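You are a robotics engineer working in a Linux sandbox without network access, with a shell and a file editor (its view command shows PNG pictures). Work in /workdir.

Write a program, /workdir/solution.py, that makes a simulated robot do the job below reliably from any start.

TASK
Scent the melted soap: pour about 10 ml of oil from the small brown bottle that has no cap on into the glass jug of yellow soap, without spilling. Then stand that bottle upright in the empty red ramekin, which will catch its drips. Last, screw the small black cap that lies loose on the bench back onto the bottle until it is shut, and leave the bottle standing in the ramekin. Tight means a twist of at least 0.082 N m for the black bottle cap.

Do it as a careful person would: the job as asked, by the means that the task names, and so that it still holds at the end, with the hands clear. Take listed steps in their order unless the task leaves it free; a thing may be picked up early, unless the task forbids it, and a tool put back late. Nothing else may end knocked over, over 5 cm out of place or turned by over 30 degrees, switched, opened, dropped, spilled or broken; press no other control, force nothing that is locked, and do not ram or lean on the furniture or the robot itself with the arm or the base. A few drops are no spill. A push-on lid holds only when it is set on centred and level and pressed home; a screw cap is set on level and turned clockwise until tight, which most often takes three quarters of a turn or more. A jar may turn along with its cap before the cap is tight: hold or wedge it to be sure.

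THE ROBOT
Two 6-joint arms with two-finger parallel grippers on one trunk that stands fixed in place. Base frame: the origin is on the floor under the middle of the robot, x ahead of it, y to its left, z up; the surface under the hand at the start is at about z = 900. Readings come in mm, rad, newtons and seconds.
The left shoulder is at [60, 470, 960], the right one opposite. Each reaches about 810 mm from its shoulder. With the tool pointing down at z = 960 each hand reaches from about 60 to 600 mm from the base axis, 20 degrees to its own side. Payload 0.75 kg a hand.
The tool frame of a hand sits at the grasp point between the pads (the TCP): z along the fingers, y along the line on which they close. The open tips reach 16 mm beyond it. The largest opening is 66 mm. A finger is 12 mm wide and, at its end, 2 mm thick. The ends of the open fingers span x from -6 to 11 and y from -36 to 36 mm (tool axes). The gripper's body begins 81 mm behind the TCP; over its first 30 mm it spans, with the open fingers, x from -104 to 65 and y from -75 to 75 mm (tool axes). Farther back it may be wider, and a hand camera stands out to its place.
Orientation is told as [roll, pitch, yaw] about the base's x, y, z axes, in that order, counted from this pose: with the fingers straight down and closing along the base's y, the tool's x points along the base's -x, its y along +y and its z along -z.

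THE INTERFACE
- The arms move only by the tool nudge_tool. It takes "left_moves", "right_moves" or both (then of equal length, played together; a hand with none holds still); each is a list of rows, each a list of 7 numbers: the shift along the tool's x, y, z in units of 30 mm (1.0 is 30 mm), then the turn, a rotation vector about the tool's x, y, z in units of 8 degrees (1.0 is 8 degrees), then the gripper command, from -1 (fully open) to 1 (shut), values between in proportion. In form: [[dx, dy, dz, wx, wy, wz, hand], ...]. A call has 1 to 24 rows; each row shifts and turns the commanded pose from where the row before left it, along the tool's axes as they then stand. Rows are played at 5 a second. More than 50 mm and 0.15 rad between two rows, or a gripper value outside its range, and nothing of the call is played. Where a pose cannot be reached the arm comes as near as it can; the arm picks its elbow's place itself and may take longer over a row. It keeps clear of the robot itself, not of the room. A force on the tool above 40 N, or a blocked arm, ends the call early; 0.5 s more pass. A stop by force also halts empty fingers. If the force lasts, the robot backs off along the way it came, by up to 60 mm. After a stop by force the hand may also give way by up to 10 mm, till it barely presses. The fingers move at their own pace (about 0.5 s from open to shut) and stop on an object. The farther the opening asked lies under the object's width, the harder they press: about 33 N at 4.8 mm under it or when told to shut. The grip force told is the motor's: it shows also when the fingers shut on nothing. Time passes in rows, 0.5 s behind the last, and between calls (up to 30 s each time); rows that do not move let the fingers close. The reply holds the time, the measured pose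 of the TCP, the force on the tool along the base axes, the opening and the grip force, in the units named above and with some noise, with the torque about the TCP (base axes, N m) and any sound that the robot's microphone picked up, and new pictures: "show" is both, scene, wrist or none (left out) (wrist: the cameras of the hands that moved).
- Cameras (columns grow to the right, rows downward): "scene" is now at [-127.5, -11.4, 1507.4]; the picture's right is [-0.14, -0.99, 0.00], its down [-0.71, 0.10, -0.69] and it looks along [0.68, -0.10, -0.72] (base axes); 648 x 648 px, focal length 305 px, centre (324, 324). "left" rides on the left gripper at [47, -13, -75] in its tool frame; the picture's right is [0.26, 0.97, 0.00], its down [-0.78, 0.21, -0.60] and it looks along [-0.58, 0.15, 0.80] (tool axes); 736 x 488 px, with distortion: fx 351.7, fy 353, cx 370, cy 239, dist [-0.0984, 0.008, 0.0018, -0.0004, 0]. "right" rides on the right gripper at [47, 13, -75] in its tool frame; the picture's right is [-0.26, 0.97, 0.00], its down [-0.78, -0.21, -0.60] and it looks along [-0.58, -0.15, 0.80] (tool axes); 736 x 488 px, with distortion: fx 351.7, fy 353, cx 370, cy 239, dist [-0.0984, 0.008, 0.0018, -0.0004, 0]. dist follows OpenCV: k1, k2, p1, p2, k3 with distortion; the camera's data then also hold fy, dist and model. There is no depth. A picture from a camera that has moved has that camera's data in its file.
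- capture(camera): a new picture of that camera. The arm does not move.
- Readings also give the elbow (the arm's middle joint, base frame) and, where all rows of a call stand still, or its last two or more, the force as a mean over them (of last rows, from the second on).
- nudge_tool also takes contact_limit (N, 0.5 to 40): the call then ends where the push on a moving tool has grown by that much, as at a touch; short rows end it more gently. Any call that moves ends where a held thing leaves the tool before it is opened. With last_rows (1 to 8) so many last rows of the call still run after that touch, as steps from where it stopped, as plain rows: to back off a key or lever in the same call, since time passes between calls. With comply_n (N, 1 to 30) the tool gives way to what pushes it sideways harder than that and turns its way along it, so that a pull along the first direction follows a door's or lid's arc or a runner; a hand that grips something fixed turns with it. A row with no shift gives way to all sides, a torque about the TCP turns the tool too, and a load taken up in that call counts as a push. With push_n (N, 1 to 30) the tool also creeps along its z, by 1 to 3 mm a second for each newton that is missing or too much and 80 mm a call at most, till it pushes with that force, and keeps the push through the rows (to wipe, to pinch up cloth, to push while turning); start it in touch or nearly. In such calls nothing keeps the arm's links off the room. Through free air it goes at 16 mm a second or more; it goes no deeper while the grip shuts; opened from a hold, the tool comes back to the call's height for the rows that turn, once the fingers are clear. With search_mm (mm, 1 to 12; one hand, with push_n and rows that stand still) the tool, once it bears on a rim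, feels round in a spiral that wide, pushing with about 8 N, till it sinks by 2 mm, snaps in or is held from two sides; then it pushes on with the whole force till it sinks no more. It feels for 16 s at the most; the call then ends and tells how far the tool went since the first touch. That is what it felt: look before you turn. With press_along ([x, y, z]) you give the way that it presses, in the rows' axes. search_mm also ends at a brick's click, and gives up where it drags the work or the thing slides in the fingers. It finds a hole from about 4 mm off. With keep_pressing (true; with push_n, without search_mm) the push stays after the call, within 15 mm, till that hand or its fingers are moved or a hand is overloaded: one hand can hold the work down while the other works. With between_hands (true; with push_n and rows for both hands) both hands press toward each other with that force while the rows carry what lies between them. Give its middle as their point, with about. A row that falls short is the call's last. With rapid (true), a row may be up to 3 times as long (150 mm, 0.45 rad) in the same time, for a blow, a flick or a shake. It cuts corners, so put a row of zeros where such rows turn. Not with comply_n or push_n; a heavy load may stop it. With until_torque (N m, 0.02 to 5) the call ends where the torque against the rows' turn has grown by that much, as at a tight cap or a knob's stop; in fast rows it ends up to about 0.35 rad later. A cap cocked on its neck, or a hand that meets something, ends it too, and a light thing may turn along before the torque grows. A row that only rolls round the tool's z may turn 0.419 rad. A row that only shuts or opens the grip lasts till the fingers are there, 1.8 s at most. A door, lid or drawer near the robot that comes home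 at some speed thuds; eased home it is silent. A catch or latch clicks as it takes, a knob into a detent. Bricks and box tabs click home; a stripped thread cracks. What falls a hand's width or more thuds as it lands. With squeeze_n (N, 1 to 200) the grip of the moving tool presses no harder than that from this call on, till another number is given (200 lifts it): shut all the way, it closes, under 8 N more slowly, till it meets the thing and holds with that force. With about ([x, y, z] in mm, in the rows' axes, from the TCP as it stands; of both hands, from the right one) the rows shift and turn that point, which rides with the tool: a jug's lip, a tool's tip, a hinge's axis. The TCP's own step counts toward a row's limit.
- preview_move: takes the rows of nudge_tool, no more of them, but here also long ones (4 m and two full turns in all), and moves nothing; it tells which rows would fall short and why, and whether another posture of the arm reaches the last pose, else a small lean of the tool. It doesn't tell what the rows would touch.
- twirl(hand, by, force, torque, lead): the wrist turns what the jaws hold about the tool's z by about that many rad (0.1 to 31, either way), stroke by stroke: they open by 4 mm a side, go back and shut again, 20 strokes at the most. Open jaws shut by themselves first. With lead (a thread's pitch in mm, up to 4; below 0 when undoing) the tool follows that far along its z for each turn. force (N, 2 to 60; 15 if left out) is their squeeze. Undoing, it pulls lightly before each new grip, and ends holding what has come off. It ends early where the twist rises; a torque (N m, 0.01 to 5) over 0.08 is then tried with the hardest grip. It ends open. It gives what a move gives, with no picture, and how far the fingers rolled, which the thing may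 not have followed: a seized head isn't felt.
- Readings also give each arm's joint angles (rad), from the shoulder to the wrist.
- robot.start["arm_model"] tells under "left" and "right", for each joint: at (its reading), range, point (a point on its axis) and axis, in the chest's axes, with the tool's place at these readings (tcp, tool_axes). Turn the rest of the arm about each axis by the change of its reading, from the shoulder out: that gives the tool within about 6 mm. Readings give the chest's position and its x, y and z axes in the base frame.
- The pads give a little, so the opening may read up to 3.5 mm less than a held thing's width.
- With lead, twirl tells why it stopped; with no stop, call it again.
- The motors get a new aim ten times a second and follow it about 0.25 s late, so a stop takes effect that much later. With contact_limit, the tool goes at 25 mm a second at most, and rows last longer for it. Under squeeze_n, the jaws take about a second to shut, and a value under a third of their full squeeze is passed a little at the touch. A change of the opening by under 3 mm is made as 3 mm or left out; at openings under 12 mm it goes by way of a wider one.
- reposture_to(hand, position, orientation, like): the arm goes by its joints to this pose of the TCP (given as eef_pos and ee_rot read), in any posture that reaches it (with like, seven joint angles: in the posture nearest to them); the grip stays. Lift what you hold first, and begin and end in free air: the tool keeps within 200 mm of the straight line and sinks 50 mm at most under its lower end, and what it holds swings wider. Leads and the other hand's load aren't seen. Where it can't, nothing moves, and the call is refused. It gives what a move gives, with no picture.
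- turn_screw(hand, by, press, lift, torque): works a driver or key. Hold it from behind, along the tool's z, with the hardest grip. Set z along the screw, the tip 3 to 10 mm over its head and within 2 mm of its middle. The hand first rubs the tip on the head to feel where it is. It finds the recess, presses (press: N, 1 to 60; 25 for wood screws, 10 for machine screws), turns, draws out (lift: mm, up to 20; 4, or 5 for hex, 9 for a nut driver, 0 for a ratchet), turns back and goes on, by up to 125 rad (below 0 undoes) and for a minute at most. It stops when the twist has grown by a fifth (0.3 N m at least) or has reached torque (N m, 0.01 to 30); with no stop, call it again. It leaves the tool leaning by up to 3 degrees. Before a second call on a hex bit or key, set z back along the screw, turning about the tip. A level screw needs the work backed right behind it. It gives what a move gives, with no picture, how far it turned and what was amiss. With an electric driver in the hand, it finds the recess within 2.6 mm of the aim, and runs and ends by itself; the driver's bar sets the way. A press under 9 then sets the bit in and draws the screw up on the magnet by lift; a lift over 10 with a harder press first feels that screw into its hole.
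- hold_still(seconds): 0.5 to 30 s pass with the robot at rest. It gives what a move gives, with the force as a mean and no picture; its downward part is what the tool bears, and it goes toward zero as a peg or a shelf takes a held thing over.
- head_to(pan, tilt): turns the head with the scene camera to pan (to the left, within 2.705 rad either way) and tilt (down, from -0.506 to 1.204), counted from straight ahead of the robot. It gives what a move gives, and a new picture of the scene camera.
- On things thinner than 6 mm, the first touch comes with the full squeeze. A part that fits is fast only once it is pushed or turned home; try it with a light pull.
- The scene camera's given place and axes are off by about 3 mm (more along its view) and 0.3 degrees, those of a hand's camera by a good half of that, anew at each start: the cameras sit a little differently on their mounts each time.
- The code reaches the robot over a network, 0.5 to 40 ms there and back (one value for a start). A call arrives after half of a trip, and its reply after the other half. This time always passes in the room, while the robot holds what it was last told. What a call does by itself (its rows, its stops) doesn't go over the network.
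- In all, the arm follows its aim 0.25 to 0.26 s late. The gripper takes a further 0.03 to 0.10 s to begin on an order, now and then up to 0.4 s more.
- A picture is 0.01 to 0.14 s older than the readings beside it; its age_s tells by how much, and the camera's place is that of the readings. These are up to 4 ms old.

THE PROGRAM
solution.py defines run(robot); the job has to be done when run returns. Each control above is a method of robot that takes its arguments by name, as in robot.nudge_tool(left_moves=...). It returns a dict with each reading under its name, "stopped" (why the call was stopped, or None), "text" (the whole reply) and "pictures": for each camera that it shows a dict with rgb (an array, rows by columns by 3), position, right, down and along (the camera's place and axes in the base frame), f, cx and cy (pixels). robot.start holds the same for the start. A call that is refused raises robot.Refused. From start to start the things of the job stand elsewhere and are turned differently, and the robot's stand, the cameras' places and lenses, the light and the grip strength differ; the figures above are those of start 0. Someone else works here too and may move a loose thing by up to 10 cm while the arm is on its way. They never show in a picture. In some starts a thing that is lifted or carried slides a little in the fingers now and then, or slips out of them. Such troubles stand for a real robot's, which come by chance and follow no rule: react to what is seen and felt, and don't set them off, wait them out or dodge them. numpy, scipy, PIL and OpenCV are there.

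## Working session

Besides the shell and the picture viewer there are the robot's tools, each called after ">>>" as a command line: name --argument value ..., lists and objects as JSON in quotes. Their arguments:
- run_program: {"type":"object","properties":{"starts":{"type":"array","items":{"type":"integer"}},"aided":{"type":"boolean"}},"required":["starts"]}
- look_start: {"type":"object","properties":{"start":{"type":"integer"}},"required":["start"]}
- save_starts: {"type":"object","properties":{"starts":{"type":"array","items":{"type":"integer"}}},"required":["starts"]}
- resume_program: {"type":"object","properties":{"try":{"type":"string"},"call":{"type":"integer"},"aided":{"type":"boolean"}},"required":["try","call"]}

Start 0 reads:
clock: 0.0
left_eef_pos: [300.1, 469.9, 1157.7]
left_ee_rot: [0.002, 0.007, 0.002]
left_force: [0.7, 0.4, 0.2]
left_wrist_torque: [-0.03, 0.05, 0.02]
left_finger_gap: 65.9
left_grip_force: 0.0
left_joint angles: [0.002, -0.337, 0.0, 1.587, -0.002, 1.899, 0.002]
left_elbow: [16.7, 469.9, 1262.9]
right_eef_pos: [300.3, -470.3, 1157.6]
right_ee_rot: [0.002, 0.009, 0.002]
right_force: [-1.1, -0.4, 0.5]
right_wrist_torque: [-0.01, -0.06, 0.02]
right_finger_gap: 65.9
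right_grip_force: 0.1
right_joint angles: [-0.003, -0.337, 0.0, 1.587, 0.002, 1.901, -0.005]
right_elbow: [16.9, -469.9, 1263.0]
chest position: [0.1, 0.1, 960.0]
chest axes: [[1.0, 0.0, 0.0], [0.0, 1.0, 0.0], [0.0, 0.0, 1.0]]
head pan, tilt: [-0.141, 0.806]
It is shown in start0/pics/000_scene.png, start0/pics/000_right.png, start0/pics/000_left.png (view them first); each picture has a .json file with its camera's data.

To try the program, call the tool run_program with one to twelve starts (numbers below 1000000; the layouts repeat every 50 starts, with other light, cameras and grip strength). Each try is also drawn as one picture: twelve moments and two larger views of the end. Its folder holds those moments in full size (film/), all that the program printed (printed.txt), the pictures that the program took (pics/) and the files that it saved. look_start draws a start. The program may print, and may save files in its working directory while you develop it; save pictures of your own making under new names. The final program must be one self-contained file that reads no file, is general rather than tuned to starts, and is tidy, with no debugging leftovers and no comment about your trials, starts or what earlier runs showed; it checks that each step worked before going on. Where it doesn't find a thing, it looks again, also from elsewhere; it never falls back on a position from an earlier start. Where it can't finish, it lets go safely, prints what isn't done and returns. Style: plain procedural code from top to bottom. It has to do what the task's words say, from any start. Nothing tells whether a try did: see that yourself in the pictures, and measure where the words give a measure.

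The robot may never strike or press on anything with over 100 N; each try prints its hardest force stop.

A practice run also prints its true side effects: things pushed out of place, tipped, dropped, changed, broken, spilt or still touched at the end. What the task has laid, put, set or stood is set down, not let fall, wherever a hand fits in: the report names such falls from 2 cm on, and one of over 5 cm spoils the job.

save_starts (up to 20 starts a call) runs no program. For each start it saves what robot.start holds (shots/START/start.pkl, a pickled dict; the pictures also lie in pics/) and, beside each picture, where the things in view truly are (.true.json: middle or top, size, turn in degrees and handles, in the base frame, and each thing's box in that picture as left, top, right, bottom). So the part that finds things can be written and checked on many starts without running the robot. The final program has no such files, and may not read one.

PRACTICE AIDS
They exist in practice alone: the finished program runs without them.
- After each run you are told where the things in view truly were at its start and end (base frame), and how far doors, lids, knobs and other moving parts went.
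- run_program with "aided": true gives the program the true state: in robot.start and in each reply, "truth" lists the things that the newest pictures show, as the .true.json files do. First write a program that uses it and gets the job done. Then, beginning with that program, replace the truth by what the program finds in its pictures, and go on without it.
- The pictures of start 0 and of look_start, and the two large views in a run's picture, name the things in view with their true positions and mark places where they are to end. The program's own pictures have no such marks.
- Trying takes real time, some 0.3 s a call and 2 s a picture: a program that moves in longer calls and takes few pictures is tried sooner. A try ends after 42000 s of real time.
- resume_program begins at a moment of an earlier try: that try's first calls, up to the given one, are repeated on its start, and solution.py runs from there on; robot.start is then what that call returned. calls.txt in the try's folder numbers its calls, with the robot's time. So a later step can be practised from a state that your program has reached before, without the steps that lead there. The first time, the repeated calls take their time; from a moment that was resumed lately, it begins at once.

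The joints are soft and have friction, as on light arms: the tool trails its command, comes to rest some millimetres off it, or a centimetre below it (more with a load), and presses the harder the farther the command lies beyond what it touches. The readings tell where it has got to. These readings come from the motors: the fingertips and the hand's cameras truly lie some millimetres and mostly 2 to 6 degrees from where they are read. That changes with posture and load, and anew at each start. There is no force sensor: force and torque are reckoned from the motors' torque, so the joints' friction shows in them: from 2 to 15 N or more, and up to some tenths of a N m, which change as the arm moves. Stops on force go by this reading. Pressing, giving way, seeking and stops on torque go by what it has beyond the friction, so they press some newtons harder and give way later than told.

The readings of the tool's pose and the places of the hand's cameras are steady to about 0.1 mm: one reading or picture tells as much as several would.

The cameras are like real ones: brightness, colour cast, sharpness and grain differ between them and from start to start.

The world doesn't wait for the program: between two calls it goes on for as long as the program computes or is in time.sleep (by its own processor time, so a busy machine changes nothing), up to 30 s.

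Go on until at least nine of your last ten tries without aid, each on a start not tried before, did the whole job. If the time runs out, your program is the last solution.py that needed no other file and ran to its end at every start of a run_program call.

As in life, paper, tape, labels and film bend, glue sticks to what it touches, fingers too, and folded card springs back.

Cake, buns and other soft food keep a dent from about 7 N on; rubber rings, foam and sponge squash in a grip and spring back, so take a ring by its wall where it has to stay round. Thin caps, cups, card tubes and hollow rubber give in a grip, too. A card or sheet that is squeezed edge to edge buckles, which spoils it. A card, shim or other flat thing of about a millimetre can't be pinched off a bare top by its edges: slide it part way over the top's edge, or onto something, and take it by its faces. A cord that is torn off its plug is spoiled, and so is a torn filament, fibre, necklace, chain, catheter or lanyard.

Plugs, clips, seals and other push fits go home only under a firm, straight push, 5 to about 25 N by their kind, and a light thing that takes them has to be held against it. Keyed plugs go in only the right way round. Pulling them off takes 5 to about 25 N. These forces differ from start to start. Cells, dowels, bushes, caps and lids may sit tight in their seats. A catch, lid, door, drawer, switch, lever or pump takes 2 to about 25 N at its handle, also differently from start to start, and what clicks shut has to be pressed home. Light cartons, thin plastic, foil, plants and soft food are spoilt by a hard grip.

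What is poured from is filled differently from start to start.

```bash
cd /workdir; ls -laR . | head -50; cat start0/pics/*.json; nproc; free -g; python3 -V
```

```text
.:
total 16
drwxr-xr-x  4 agent agent 4096 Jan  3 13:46 .
drwxr-xr-x 22 root  root  4096 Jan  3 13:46 ..
drwxr-xr-x  2 agent agent 4096 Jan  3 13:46 pics
drwxr-xr-x  3 agent agent 4096 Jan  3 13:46 start0

./pics:
total 8
drwxr-xr-x 2 agent agent 4096 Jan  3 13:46 .
drwxr-xr-x 4 agent agent 4096 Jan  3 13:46 ..

./start0:
total 12
drwxr-xr-x 3 agent agent 4096 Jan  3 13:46 .
drwxr-xr-x 4 agent agent 4096 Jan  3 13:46 ..
drwxr-xr-x 2 agent agent 4096 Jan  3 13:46 pics

./start0/pics:
total 1452
drwxr-xr-x 2 agent agent   4096 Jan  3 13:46 .
drwxr-xr-x 3 agent agent   4096 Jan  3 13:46 ..
-rw-r--r-- 1 agent agent    271 Jan  1  1970 000_left.json
-rw-r--r-- 1 agent agent 399254 Jan  1  1970 000_left.png
-rw-r--r-- 1 agent agent    275 Jan  1  1970 000_right.json
-rw-r--r-- 1 agent agent 401813 Jan  1  1970 000_right.png
-rw-r--r-- 1 agent agent    196 Jan  1  1970 000_scene.json
-rw-r--r-- 1 agent agent 656751 Jan  1  1970 000_scene.png
{"position": [255.1, 456.2, 1233.7], "right": [-0.258, 0.9662, 0.0061], "down": [0.7802, 0.2046, 0.5912], "along": [0.57, 0.1573, -0.8065], "f": 351.7, "cx": 370.0, "cy": 239.0, "fy": 353.0, "dist": [-0.0984, 0.008, 0.0018, -0.0004, 0], "model": "radial", "age_s": 0.028}{"position": [254.1, -457.0, 1233.1], "right": [0.2538, 0.9673, 0.0017], "down": [0.7818, -0.2062, 0.5884], "along": [0.5696, -0.148, -0.8086], "f": 351.7, "cx": 370.0, "cy": 239.0, "fy": 353.0, "dist": [-0.0984, 0.008, 0.0018, -0.0004, 0], "model": "radial", "age_s": 0.031}{"position": [-127.5, -11.4, 1507.4], "right": [-0.1417, -0.9899, 0.0], "down": [-0.7148, 0.1023, -0.6919], "along": [0.6849, -0.098, -0.722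], "f": 304.7, "cx": 324.0, "cy": 324.0, "age_s": 0.014}2
               total        used        free      shared  buff/cache   available
Mem:               3           0           3           0           0           3
Swap:              0           0           0
Python 3.13.15
```

View /workdir/start0/pics/000_scene.png

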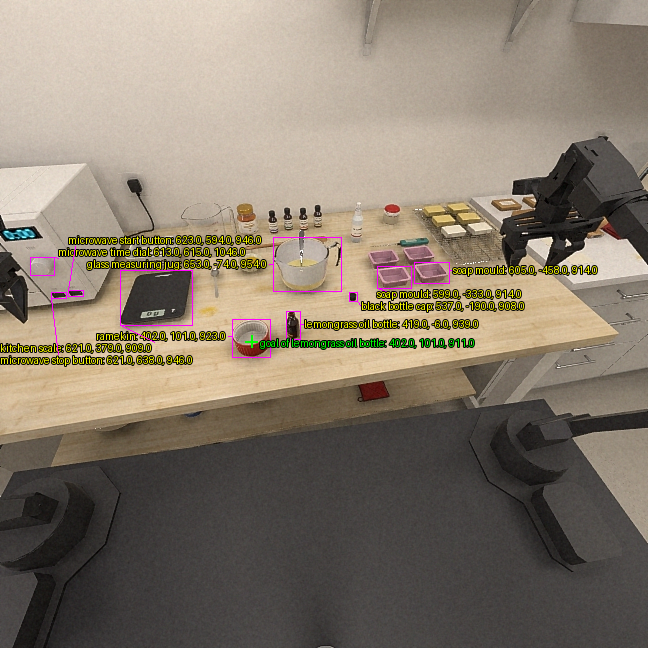

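View /workdir/start0/pics/000_right.png

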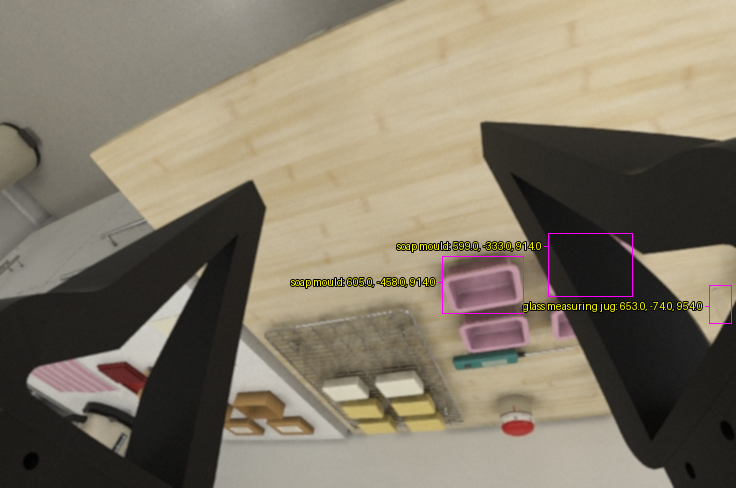

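View /workdir/start0/pics/000_left.png

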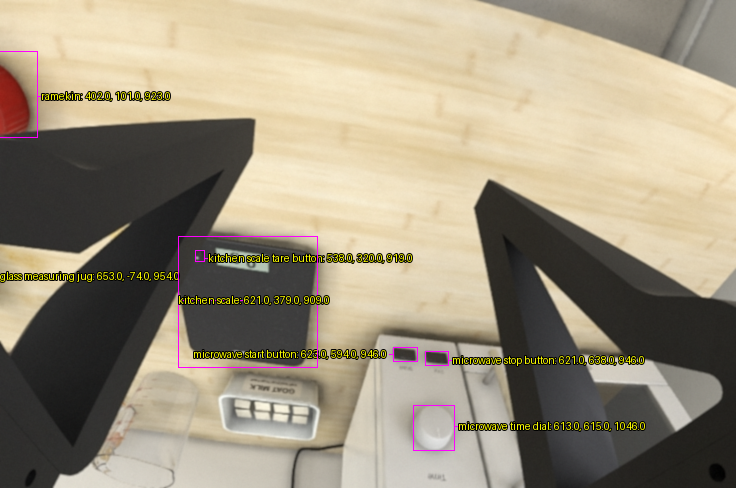

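>>> save_starts --starts '[0,1,2,3,4,5,6,7,8,9,10,11,12,13,14,15,16,17,18,19]'

```text
shots/0: start.pkl, pics/000_scene.true.json, pics/000_right.true.json, pics/000_left.true.json
shots/1: start.pkl, pics/000_scene.true.json, pics/000_right.true.json, pics/000_left.true.json
shots/2: start.pkl, pics/000_scene.true.json, pics/000_right.true.json, pics/000_left.true.json
shots/3: start.pkl, pics/000_scene.true.json, pics/000_right.true.json, pics/000_left.true.json
shots/4: start.pkl, pics/000_scene.true.json, pics/000_right.true.json, pics/000_left.true.json
shots/5: start.pkl, pics/000_scene.true.json, pics/000_right.true.json, pics/000_left.true.json
shots/6: start.pkl, pics/000_scene.true.json, pics/000_right.true.json, pics/000_left.true.json
shots/7: start.pkl, pics/000_scene.true.json, pics/000_right.true.json, pics/000_left.true.json
shots/8: start.pkl, pics/000_scene.true.json, pics/000_right.true.json, pics/000_left.true.json
shots/9: start.pkl, pics/000_scene.true.json, pics/000_right.true.json, pics/000_left.true.json
shots/10: start.pkl, pics/000_scene.true.json, pics/000_right.true.json, pics/000_left.true.json
shots/11: start.pkl, pics/000_scene.true.json, pics/000_right.true.json, pics/000_left.true.json
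shots/12: start.pkl, pics/000_scene.true.json, pics/000_right.true.json, pics/000_left.true.json
shots/13: start.pkl, pics/000_scene.true.json, pics/000_right.true.json, pics/000_left.true.json
shots/14: start.pkl, pics/000_scene.true.json, pics/000_right.true.json, pics/000_left.true.json
shots/15: start.pkl, pics/000_scene.true.json, pics/000_right.true.json, pics/000_left.true.json
shots/16: start.pkl, pics/000_scene.true.json, pics/000_right.true.json, pics/000_left.true.json
shots/17: start.pkl, pics/000_scene.true.json, pics/000_right.true.json, pics/000_left.true.json
shots/18: start.pkl, pics/000_scene.true.json, pics/000_right.true.json, pics/000_left.true.json
shots/19: start.pkl, pics/000_scene.true.json, pics/000_right.true.json, pics/000_left.true.json
```

```bash
cd /workdir; ls -R shots/0; cat shots/0/pics/000_scene.true.json; python3 -c "
import pickle
s=pickle.load(open('shots/0/start.pkl','rb'))
for k,v in s.items():
    if k=='pictures':
        for c,p in v.items(): print(c,{a:(b if a!='rgb' else b.shape) for a,b in p.items()})
    else: print(k,repr(v))
"; pip list 2>/dev/null
```

```text
shots/0:
pics
start.pkl

shots/0/pics:
000_left.json
000_left.png
000_left.true.json
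000_right.json
000_right.png
000_right.true.json
000_scene.json
000_scene.png
000_scene.true.json
{"time_s": 0.0, "things": [{"name": "lemongrass oil bottle", "centre": [419.0, -6.0, 939.0], "size": [33.0, 33.0, 79.0], "yaw": 117.0, "tilt": 0, "foot_top_z": [900.0, 979.0], "box": [286, 311, 300, 339]}, {"name": "glass measuring jug", "centre": [653.0, -74.0, 954.0], "size": [220.0, 159.0, 109.0], "yaw": 109.0, "tilt": 0, "foot_top_z": [900.0, 1009.0], "handles": [[687.0, -171.0, 966.0]], "box": [273, 237, 341, 291]}, {"name": "ramekin", "centre": [402.0, 101.0, 923.0], "size": [90.0, 88.0, 46.0], "yaw": -22.0, "tilt": 0, "foot_top_z": [900.0, 946.0], "box": [232, 319, 270, 357]}, {"name": "microwave time dial", "centre": [613.0, 615.0, 1046.0], "handles": [[610.0, 615.0, 1046.0]], "moves": "turns", "axis": [1.0, 0.05, 0.0], "pivot": [624.0, 616.0, 1046.0], "now": 0.0, "shut_open": [0.0, 330.0], "box": [30, 257, 54, 275]}, {"name": "kitchen scale tare button", "centre": [538.0, 320.0, 919.0], "handles": [[538.0, 320.0, 921.0]], "moves": "slides", "axis": [0.0, 0.0, -1.0], "now": -0.0, "shut_open": [0.0, 2.0]}, {"name": "soap mould", "centre": [605.0, -458.0, 914.0], "size": [81.0, 59.0, 29.0], "yaw": -87.0, "tilt": 0, "foot_top_z": [900.0, 929.0], "box": [414, 262, 449, 283]}, {"name": "microwave start button", "centre": [623.0, 594.0, 946.0], "handles": [[621.0, 594.0, 946.0]], "moves": "slides", "axis": [1.0, 0.05, 0.0], "now": -0.0, "shut_open": [0.0, 2.0], "box": [68, 290, 83, 296]}, {"name": "soap mould", "centre": [599.0, -333.0, 914.0], "size": [81.0, 59.0, 29.0], "yaw": -87.0, "tilt": 0, "foot_top_z": [900.0, 929.0], "box": [377, 266, 411, 288]}, {"name": "kitchen scale", "centre": [621.0, 379.0, 909.0], "size": [170.0, 220.0, 18.0], "yaw": -87.0, "tilt": 0, "foot_top_z":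 [900.0, 918.0], "box": [120, 270, 192, 325]}, {"name": "microwave stop button", "centre": [621.0, 638.0, 946.0], "handles": [[619.0, 638.0, 946.0]], "moves": "slides", "axis": [1.0, 0.05, 0.0], "now": -0.0, "shut_open": [0.0, 2.0], "box": [51, 292, 66, 298]}, {"name": "black bottle cap", "centre": [537.0, -190.0, 908.0], "size": [22.0, 22.0, 16.0], "yaw": -87.0, "tilt": 0, "foot_top_z": [900.0, 916.0], "box": [349, 292, 357, 301]}]}stopped None
text 'clock: 0.0\nleft_eef_pos: [300.1, 469.9, 1157.7]\nleft_ee_rot: [0.002, 0.007, 0.002]\nleft_force: [0.7, 0.4, 0.2]\nleft_wrist_torque: [-0.03, 0.05, 0.02]\nleft_finger_gap: 65.9\nleft_grip_force: 0.0\nleft_joint angles: [0.002, -0.337, 0.0, 1.587, -0.002, 1.899, 0.002]\nleft_elbow: [16.7, 469.9, 1262.9]\nright_eef_pos: [300.3, -470.3, 1157.6]\nright_ee_rot: [0.002, 0.009, 0.002]\nright_force: [-1.1, -0.4, 0.5]\nright_wrist_torque: [-0.01, -0.06, 0.02]\nright_finger_gap: 65.9\nright_grip_force: 0.1\nright_joint angles: [-0.003, -0.337, 0.0, 1.587, 0.002, 1.901, -0.005]\nright_elbow: [16.9, -469.9, 1263.0]\nchest position: [0.1, 0.1, 960.0]\nchest axes: [[1.0, 0.0, 0.0], [0.0, 1.0, 0.0], [0.0, 0.0, 1.0]]\nhead pan, tilt: [-0.141, 0.806]'
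clock 0.0
left_eef_pos [300.1, 469.9, 1157.7]
left_ee_rot [0.002, 0.007, 0.002]
left_force [0.7, 0.4, 0.2]
left_wrist_torque [-0.03, 0.05, 0.02]
left_finger_gap 65.9
left_grip_force 0.0
left_joint angles [0.002, -0.337, 0.0, 1.587, -0.002, 1.899, 0.002]
left_elbow [16.7, 469.9, 1262.9]
right_eef_pos [300.3, -470.3, 1157.6]
right_ee_rot [0.002, 0.009, 0.002]
right_force [-1.1, -0.4, 0.5]
right_wrist_torque [-0.01, -0.06, 0.02]
right_finger_gap 65.9
right_grip_force 0.1
right_joint angles [-0.003, -0.337, 0.0, 1.587, 0.002, 1.901, -0.005]
right_elbow [16.9, -469.9, 1263.0]
chest position [0.1, 0.1, 960.0]
chest axes [[1.0, 0.0, 0.0], [0.0, 1.0, 0.0], [0.0, 0.0, 1.0]]
head pan, tilt [-0.141, 0.806]
scene {'position': array([-127.5,  -11.4, 1507.4]), 'right': array([-0.1417, -0.9899,  0.    ]), 'down': array([-0.7148,  0.1023, -0.6919]), 'along': array([ 0.6849, -0.098 , -0.722 ]), 'f': 304.7, 'cx': 324.0, 'cy': 324.0, 'age_s': 0.014, 'rgb': (648, 648, 3)}
right {'position': array([ 254.1, -457. , 1233.1]), 'right': array([0.2538, 0.9673, 0.0017]), 'down': array([ 0.7818, -0.2062,  0.5884]), 'along': array([ 0.5696, -0.148 , -0.8086]), 'f': 351.7, 'cx': 370.0, 'cy': 239.0, 'fy': 353.0, 'dist': array([-0.0984,  0.008 ,  0.0018, -0.0004,  0.    ]), 'model': 'radial', 'age_s': 0.031, 'rgb': (488, 736, 3)}
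left {'position': array([ 255.1,  456.2, 1233.7]), 'right': array([-0.258 ,  0.9662,  0.0061]), 'down': array([0.7802, 0.2046, 0.5912]), 'along': array([ 0.57  ,  0.1573, -0.8065]), 'f': 351.7, 'cx': 370.0, 'cy': 239.0, 'fy': 353.0, 'dist': array([-0.0984,  0.008 ,  0.0018, -0.0004,  0.    ]), 'model': 'radial', 'age_s': 0.028, 'rgb': (488, 736, 3)}
arm_model {'left': {'at': [0.00157, -0.33737, 0.0, 1.5872, -0.00244, 1.89979, 0.00192], 'range': [[-3.05433, 3.05433], [-1.81514, 1.22173], [0.0, 0.0], [0.03491, 3.10669], [-3.05433, 3.05433], [-1.8326, 2.19911], [-3.05433, 3.05433]], 'point': [[60.0, 470.0, -48.1], [60.0, 470.0, 0.0], [60.0, 470.0, 0.0], [16.9, 470.1, 302.8], [206.7, 469.8, 365.9], [301.6, 469.6, 397.4], [300.7, 469.9, 292.7]], 'axis': [[0.0, 0.0, -1.0], [0.0016, 1.0, 0.0], [0.0, 0.0, 0.0], [0.0016, 1.0, 0.0], [-0.9489, 0.0015, -0.3155], [0.0008, 1.0, 0.0024], [0.008, -0.0024, 1.0]], 'slides': [False, False, False, False, False, False, False], 'tcp': [300.1, 470.1, 197.7], 'tool_axes': [[-1.0, -0.0019, 0.0072], [-0.0019, 1.0, 0.0024], [-0.0072, 0.0024, -1.0]]}, 'right': {'at': [-0.00297, -0.33632, 0.0, 1.58616, 0.00244, 1.90066, -0.00506], 'range': [[-3.05433, 3.05433], [-1.81514, 1.22173], [0.0, 0.0], [0.03491, 3.10669], [-3.05433, 3.05433], [-1.8326, 2.19911], [-3.05433, 3.05433]], 'point': [[60.0, -470.0, -48.0], [60.0, -470.0, 0.0], [60.0, -470.0, 0.0], [17.2, -469.9, 302.8], [207.0, -470.4, 365.9], [301.9, -470.7, 397.5], [300.9, -470.5, 292.8]], 'axis': [[0.0, 0.0, 1.0], [0.0029, 1.0, 0.0], [0.0, 0.0, 0.0], [0.0029, 1.0, 0.0], [0.9489, -0.0028, 0.3155], [0.0022, 1.0, 0.0022], [-0.0089, 0.0023, -1.0]], 'slides': [False, False, False, False, False, False, False], 'tcp': [300.2, -470.3, 197.8], 'tool_axes': [[-1.0, -0.0021, 0.0081], [-0.002, 1.0, 0.0023],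 [-0.0081, 0.0023, -1.0]]}}
```

```bash
cd /workdir; cat > tab.py <<'E'
import json,pickle,sys,glob,os
for s in sorted(int(os.path.basename(d)) for d in glob.glob('shots/*')):
    t=json.load(open(f'shots/{s}/pics/000_scene.true.json'))['things']
    st=pickle.load(open(f'shots/{s}/start.pkl','rb'))
    print(s, st['head pan, tilt'], st['left_eef_pos'], st['pictures']['scene']['f'],st['pictures']['left']['f'])
    for th in t:
        if any(k in th['name'] for k in ['bottle','jug','ramekin']):
            print('    ',th['name'],th['centre'],th['size'],th['yaw'],th['foot_top_z'],th.get('handles',''))
E
python3 tab.py; python3 -c "
from PIL import Image
import numpy as np
ims=[Image.open(f'shots/{s}/pics/000_scene.png').crop((0,100,648,460)) for s in range(12)]
W=Image.new('RGB',(648*3,360*4))
for i,im in enumerate(ims): W.paste(im,(648*(i%3),360*(i//3)))
W.save('m.png')
"
```

```text
0 [-0.141, 0.806] [300.1, 469.9, 1157.7] 304.7 351.7
     lemongrass oil bottle [419.0, -6.0, 939.0] [33.0, 33.0, 79.0] 117.0 [900.0, 979.0] 
     glass measuring jug [653.0, -74.0, 954.0] [220.0, 159.0, 109.0] 109.0 [900.0, 1009.0] [[687.0, -171.0, 966.0]]
     ramekin [402.0, 101.0, 923.0] [90.0, 88.0, 46.0] -22.0 [900.0, 946.0] 
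     black bottle cap [537.0, -190.0, 908.0] [22.0, 22.0, 16.0] -87.0 [900.0, 916.0] 
1 [0.072, 0.614] [300.6, 470.5, 1157.8] 318.4 351.7
     lemongrass oil bottle [334.0, -136.0, 939.0] [33.0, 33.0, 79.0] 175.0 [900.0, 979.0] 
     glass measuring jug [648.0, -134.0, 954.0] [220.0, 159.0, 109.0] 109.0 [900.0, 1009.0] [[683.0, -232.0, 966.0]]
     ramekin [455.0, 80.0, 923.0] [90.0, 88.0, 46.0] -106.0 [900.0, 946.0] 
     black bottle cap [533.0, -251.0, 908.0] [22.0, 22.0, 16.0] -87.0 [900.0, 916.0] 
2 [0.037, 0.585] [299.7, 469.9, 1157.6] 258.6 351.7
     lemongrass oil bottle [445.0, -107.0, 939.0] [33.0, 33.0, 79.0] -103.0 [900.0, 979.0] 
     glass measuring jug [686.0, -160.0, 954.0] [220.0, 159.0, 109.0] 110.0 [900.0, 1009.0] [[722.0, -257.0, 966.0]]
     ramekin [477.0, 85.0, 923.0] [90.0, 88.0, 46.0] -46.0 [900.0, 946.0] 
     black bottle cap [573.0, -279.0, 908.0] [22.0, 22.0, 16.0] -86.0 [900.0, 916.0] 
3 [-0.162, 0.607] [299.8, 469.9, 1157.5] 291.4 351.7
     lemongrass oil bottle [471.0, -137.0, 939.0] [33.0, 33.0, 79.0] -124.0 [900.0, 979.0] 
     glass measuring jug [673.0, -155.0, 954.0] [220.0, 159.0, 109.0] 102.0 [900.0, 1009.0] [[695.0, -256.0, 966.0]]
     ramekin [417.0, 107.0, 923.0] [90.0, 88.0, 46.0] 100.0 [900.0, 946.0] 
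     black bottle cap [544.0, -256.0, 908.0] [22.0, 22.0, 16.0] -94.0 [900.0, 916.0] 
4 [-0.335, 0.848] [300.1, 470.4, 1157.5] 279.6 351.7
     lemongrass oil bottle [373.0, -169.0, 939.0] [33.0, 33.0, 79.0] -148.0 [900.0, 979.0] 
     glass measuring jug [649.0, -151.0, 954.0] [220.0, 159.0, 109.0] 101.0 [900.0, 1009.0] [[668.0, -253.0, 966.0]]
     ramekin [486.0, -70.0, 923.0] [90.0, 88.0, 46.0] 178.0 [900.0, 946.0] 
     black bottle cap [518.0, -250.0, 908.0] [22.0, 22.0, 16.0] -96.0 [900.0, 916.0] 
5 [-0.003, 0.716] [300.5, 469.9, 1157.9] 244.1 351.7
     lemongrass oil bottle [440.0, -123.0, 939.0] [33.0, 33.0, 79.0] -56.0 [900.0, 979.0] 
     glass measuring jug [623.0, -98.0, 954.0] [220.0, 159.0, 109.0] 105.0 [900.0, 1009.0] [[650.0, -198.0, 966.0]]
     ramekin [389.0, 161.0, 923.0] [90.0, 88.0, 46.0] -102.0 [900.0, 946.0] 
     black bottle cap [499.0, -206.0, 908.0] [22.0, 22.0, 16.0] -92.0 [900.0, 916.0] 
6 [0.042, 0.759] [300.2, 470.2, 1157.4] 247.5 351.7
     lemongrass oil bottle [517.0, -108.0, 939.0] [33.0, 33.0, 79.0] 101.0 [900.0, 979.0] 
     glass measuring jug [686.0, -141.0, 954.0] [220.0, 159.0, 109.0] 111.0 [900.0, 1009.0] [[723.0, -238.0, 966.0]]
     ramekin [545.0, 104.0, 923.0] [90.0, 88.0, 46.0] -82.0 [900.0, 946.0] 
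     black bottle cap [575.0, -262.0, 908.0] [22.0, 22.0, 16.0] -86.0 [900.0, 916.0] 
7 [0.028, 0.562] [300.0, 469.6, 1157.3] 280.0 351.7
     lemongrass oil bottle [492.0, -139.0, 939.0] [33.0, 33.0, 79.0] -140.0 [900.0, 979.0] 
     glass measuring jug [651.0, -163.0, 954.0] [220.0, 159.0, 109.0] 105.0 [900.0, 1009.0] [[677.0, -263.0, 966.0]]
     ramekin [396.0, 133.0, 923.0] [90.0, 88.0, 46.0] -142.0 [900.0, 946.0] 
     black bottle cap [527.0, -271.0, 908.0] [22.0, 22.0, 16.0] -92.0 [900.0, 916.0] 
8 [0.155, 0.55] [300.3, 470.3, 1157.3] 270.2 351.7
     lemongrass oil bottle [419.0, -154.0, 939.0] [33.0, 33.0, 79.0] -14.0 [900.0, 979.0] 
     glass measuring jug [645.0, -72.0, 954.0] [220.0, 159.0, 109.0] 107.0 [900.0, 1009.0] [[675.0, -172.0, 966.0]]
     ramekin [525.0, 222.0, 923.0] [90.0, 88.0, 46.0] -57.0 [900.0, 946.0] 
     black bottle cap [525.0, -184.0, 908.0] [22.0, 22.0, 16.0] -90.0 [900.0, 916.0] 
9 [-0.12, 0.616] [300.5, 470.5, 1157.2] 336.4 351.7
     lemongrass oil bottle [497.0, -138.0, 939.0] [33.0, 33.0, 79.0] -100.0 [900.0, 979.0] 
     glass measuring jug [704.0, -173.0, 954.0] [220.0, 159.0, 109.0] 112.0 [900.0, 1009.0] [[743.0, -269.0, 966.0]]
     ramekin [559.0, 20.0, 923.0] [90.0, 88.0, 46.0] -106.0 [900.0, 946.0] 
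     black bottle cap [595.0, -295.0, 908.0] [22.0, 22.0, 16.0] -84.0 [900.0, 916.0] 
10 [0.084, 0.855] [300.3, 469.7, 1157.3] 258.3 351.7
     lemongrass oil bottle [405.0, -33.0, 939.0] [33.0, 33.0, 79.0] -107.0 [900.0, 979.0] 
     glass measuring jug [635.0, -48.0, 954.0] [220.0, 159.0, 109.0] 109.0 [900.0, 1009.0] [[669.0, -145.0, 966.0]]
     ramekin [357.0, 90.0, 923.0] [90.0, 88.0, 46.0] 34.0 [900.0, 946.0] 
     black bottle cap [520.0, -165.0, 908.0] [22.0, 22.0, 16.0] -87.0 [900.0, 916.0] 
11 [-0.164, 0.665] [300.3, 469.8, 1157.7] 286.5 351.7
     lemongrass oil bottle [477.0, -271.0, 939.0] [33.0, 33.0, 79.0] -158.0 [900.0, 979.0] 
     glass measuring jug [730.0, -302.0, 954.0] [220.0, 159.0, 109.0] 112.0 [900.0, 1009.0] [[768.0, -398.0, 966.0]]
     ramekin [431.0, -142.0, 923.0] [90.0, 88.0, 46.0] 162.0 [900.0, 946.0] 
12 [0.134, 0.735] [295.1, 198.2, 1214.8] 302.4 351.7
     lemongrass oil bottle [438.0, 142.0, 939.0] [33.0, 33.0, 79.0] 170.0 [900.0, 979.0] 
     glass measuring jug [682.0, 109.0, 954.0] [220.0, 159.0, 109.0] 111.0 [900.0, 1009.0] [[719.0, 13.0, 966.0]]
     ramekin [440.0, 289.0, 923.0] [90.0, 88.0, 46.0] -173.0 [900.0, 946.0] 
13 [-0.216, 0.78] [300.0, 470.8, 1157.3] 280.3 351.7
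     lemongrass oil bottle [423.0, -116.0, 939.0] [33.0, 33.0, 79.0] 38.0 [900.0, 979.0] 
     glass measuring jug [711.0, -150.0, 954.0] [220.0, 159.0, 109.0] 112.0 [900.0, 1009.0] [[749.0, -246.0, 966.0]]
     ramekin [418.0, 82.0, 923.0] [90.0, 88.0, 46.0] -49.0 [900.0, 946.0] 
     black bottle cap [601.0, -272.0, 908.0] [22.0, 22.0, 16.0] -85.0 [900.0, 916.0] 
14 [-0.126, 0.749] [300.2, 470.4, 1157.8] 330.1 351.7
     lemongrass oil bottle [464.0, -57.0, 939.0] [33.0, 33.0, 79.0] 104.0 [900.0, 979.0] 
     glass measuring jug [627.0, -37.0, 954.0] [220.0, 159.0, 109.0] 108.0 [900.0, 1009.0] [[660.0, -135.0, 966.0]]
     ramekin [379.0, 101.0, 923.0] [90.0, 88.0, 46.0] -82.0 [900.0, 946.0] 
15 [0.012, 0.646] [300.0, 469.9, 1157.2] 274.6 351.7
     lemongrass oil bottle [408.0, -118.0, 939.0] [33.0, 33.0, 79.0] 175.0 [900.0, 979.0] 
     glass measuring jug [675.0, -169.0, 954.0] [220.0, 159.0, 109.0] 101.0 [900.0, 1009.0] [[695.0, -271.0, 966.0]]
     ramekin [479.0, 137.0, 923.0] [90.0, 88.0, 46.0] 52.0 [900.0, 946.0] 
     black bottle cap [544.0, -268.0, 908.0] [22.0, 22.0, 16.0] -96.0 [900.0, 916.0] 
16 [0.063, 0.59] [299.9, 470.4, 1157.1] 267.4 351.7
     lemongrass oil bottle [363.0, -44.0, 939.0] [33.0, 33.0, 79.0] -156.0 [900.0, 979.0] 
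     glass measuring jug [649.0, -133.0, 954.0] [220.0, 159.0, 109.0] 105.0 [900.0, 1009.0] [[676.0, -233.0, 966.0]]
     ramekin [362.0, 115.0, 923.0] [90.0, 88.0, 46.0] 85.0 [900.0, 946.0] 
     black bottle cap [526.0, -242.0, 908.0] [22.0, 22.0, 16.0] -91.0 [900.0, 916.0] 
17 [0.155, 0.543] [300.1, 470.0, 1157.9] 245.0 351.7
     lemongrass oil bottle [494.0, -130.0, 939.0] [33.0, 33.0, 79.0] 61.0 [900.0, 979.0] 
     glass measuring jug [672.0, -104.0, 954.0] [220.0, 159.0, 109.0] 100.0 [900.0, 1009.0] [[690.0, -206.0, 966.0]]
     ramekin [463.0, 198.0, 923.0] [90.0, 88.0, 46.0] -156.0 [900.0, 946.0] 
     black bottle cap [540.0, -201.0, 908.0] [22.0, 22.0, 16.0] -96.0 [900.0, 916.0] 
18 [-0.168, 0.667] [300.0, 469.7, 1158.0] 312.9 351.7
     lemongrass oil bottle [534.0, -79.0, 939.0] [33.0, 33.0, 79.0] 61.0 [900.0, 979.0] 
     glass measuring jug [662.0, -220.0, 954.0] [220.0, 159.0, 109.0] 100.0 [900.0, 1009.0] [[680.0, -322.0, 966.0]]
     ramekin [439.0, -32.0, 923.0] [90.0, 88.0, 46.0] 22.0 [900.0, 946.0] 
     black bottle cap [530.0, -317.0, 908.0] [22.0, 22.0, 16.0] -97.0 [900.0, 916.0] 
19 [0.072, 0.822] [300.3, 470.3, 1157.4] 245.5 351.7
     lemongrass oil bottle [439.0, 11.0, 939.0] [33.0, 33.0, 79.0] 12.0 [900.0, 979.0] 
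     glass measuring jug [645.0, -120.0, 954.0] [220.0, 159.0, 109.0] 102.0 [900.0, 1009.0] [[667.0, -221.0, 966.0]]
     ramekin [472.0, 171.0, 923.0] [90.0, 88.0, 46.0] -89.0 [900.0, 946.0] 
     black bottle cap [516.0, -222.0, 908.0] [22.0, 22.0, 16.0] -94.0 [900.0, 916.0] 
```

View /workdir/m.png

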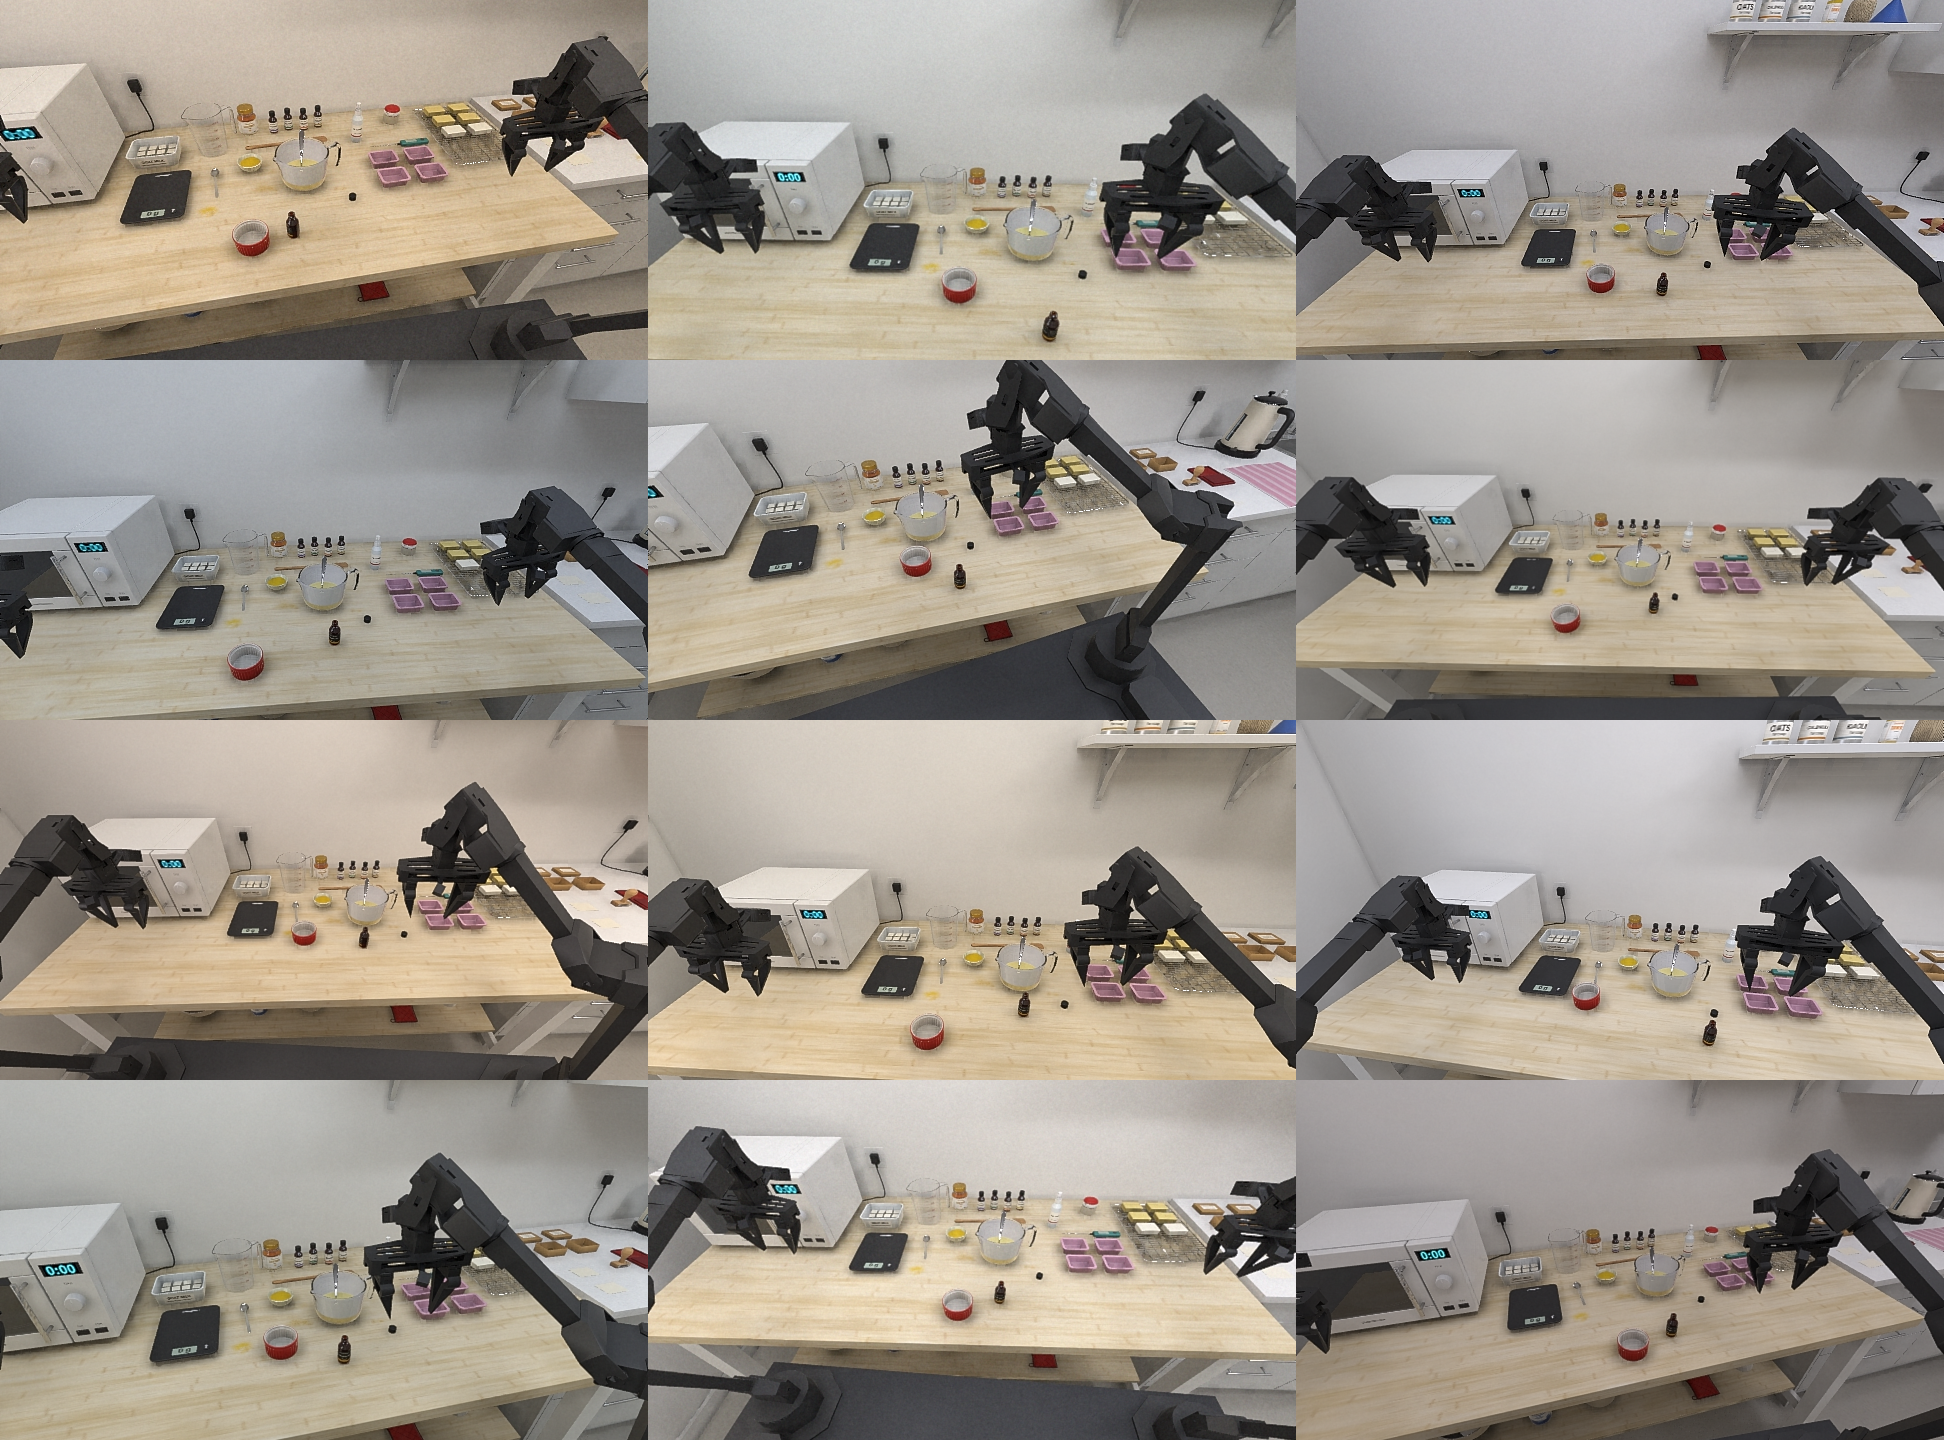

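>>> save_starts --starts '[20,21,22,23,24,25,26,27,28,29,30,31,32,33,34,35,36,37,38,39]'

```text
shots/20: start.pkl, pics/000_scene.true.json, pics/000_right.true.json, pics/000_left.true.json
shots/21: start.pkl, pics/000_scene.true.json, pics/000_right.true.json, pics/000_left.true.json
shots/22: start.pkl, pics/000_scene.true.json, pics/000_right.true.json, pics/000_left.true.json
shots/23: start.pkl, pics/000_scene.true.json, pics/000_right.true.json, pics/000_left.true.json
shots/24: start.pkl, pics/000_scene.true.json, pics/000_right.true.json, pics/000_left.true.json
shots/25: start.pkl, pics/000_scene.true.json, pics/000_right.true.json, pics/000_left.true.json
shots/26: start.pkl, pics/000_scene.true.json, pics/000_right.true.json, pics/000_left.true.json
shots/27: start.pkl, pics/000_scene.true.json, pics/000_right.true.json, pics/000_left.true.json
shots/28: start.pkl, pics/000_scene.true.json, pics/000_right.true.json, pics/000_left.true.json
shots/29: start.pkl, pics/000_scene.true.json, pics/000_right.true.json, pics/000_left.true.json
shots/30: start.pkl, pics/000_scene.true.json, pics/000_right.true.json, pics/000_left.true.json
shots/31: start.pkl, pics/000_scene.true.json, pics/000_right.true.json, pics/000_left.true.json
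shots/32: start.pkl, pics/000_scene.true.json, pics/000_right.true.json, pics/000_left.true.json
shots/33: start.pkl, pics/000_scene.true.json, pics/000_right.true.json, pics/000_left.true.json
shots/34: start.pkl, pics/000_scene.true.json, pics/000_right.true.json, pics/000_left.true.json
shots/35: start.pkl, pics/000_scene.true.json, pics/000_right.true.json, pics/000_left.true.json
shots/36: start.pkl, pics/000_scene.true.json, pics/000_right.true.json, pics/000_left.true.json
shots/37: start.pkl, pics/000_scene.true.json, pics/000_right.true.json, pics/000_left.true.json
shots/38: start.pkl, pics/000_scene.true.json, pics/000_right.true.json, pics/000_left.true.json
shots/39: start.pkl, pics/000_scene.true.json, pics/000_right.true.json, pics/000_left.true.json
```

>>> save_starts --starts '[40,41,42,43,44,45,46,47,48,49]'

```text
shots/40: start.pkl, pics/000_scene.true.json, pics/000_right.true.json, pics/000_left.true.json
shots/41: start.pkl, pics/000_scene.true.json, pics/000_right.true.json, pics/000_left.true.json
shots/42: start.pkl, pics/000_scene.true.json, pics/000_right.true.json, pics/000_left.true.json
shots/43: start.pkl, pics/000_scene.true.json, pics/000_right.true.json, pics/000_left.true.json
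shots/44: start.pkl, pics/000_scene.true.json, pics/000_right.true.json, pics/000_left.true.json
shots/45: start.pkl, pics/000_scene.true.json, pics/000_right.true.json, pics/000_left.true.json
shots/46: start.pkl, pics/000_scene.true.json, pics/000_right.true.json, pics/000_left.true.json
shots/47: start.pkl, pics/000_scene.true.json, pics/000_right.true.json, pics/000_left.true.json
shots/48: start.pkl, pics/000_scene.true.json, pics/000_right.true.json, pics/000_left.true.json
shots/49: start.pkl, pics/000_scene.true.json, pics/000_right.true.json, pics/000_left.true.json
```

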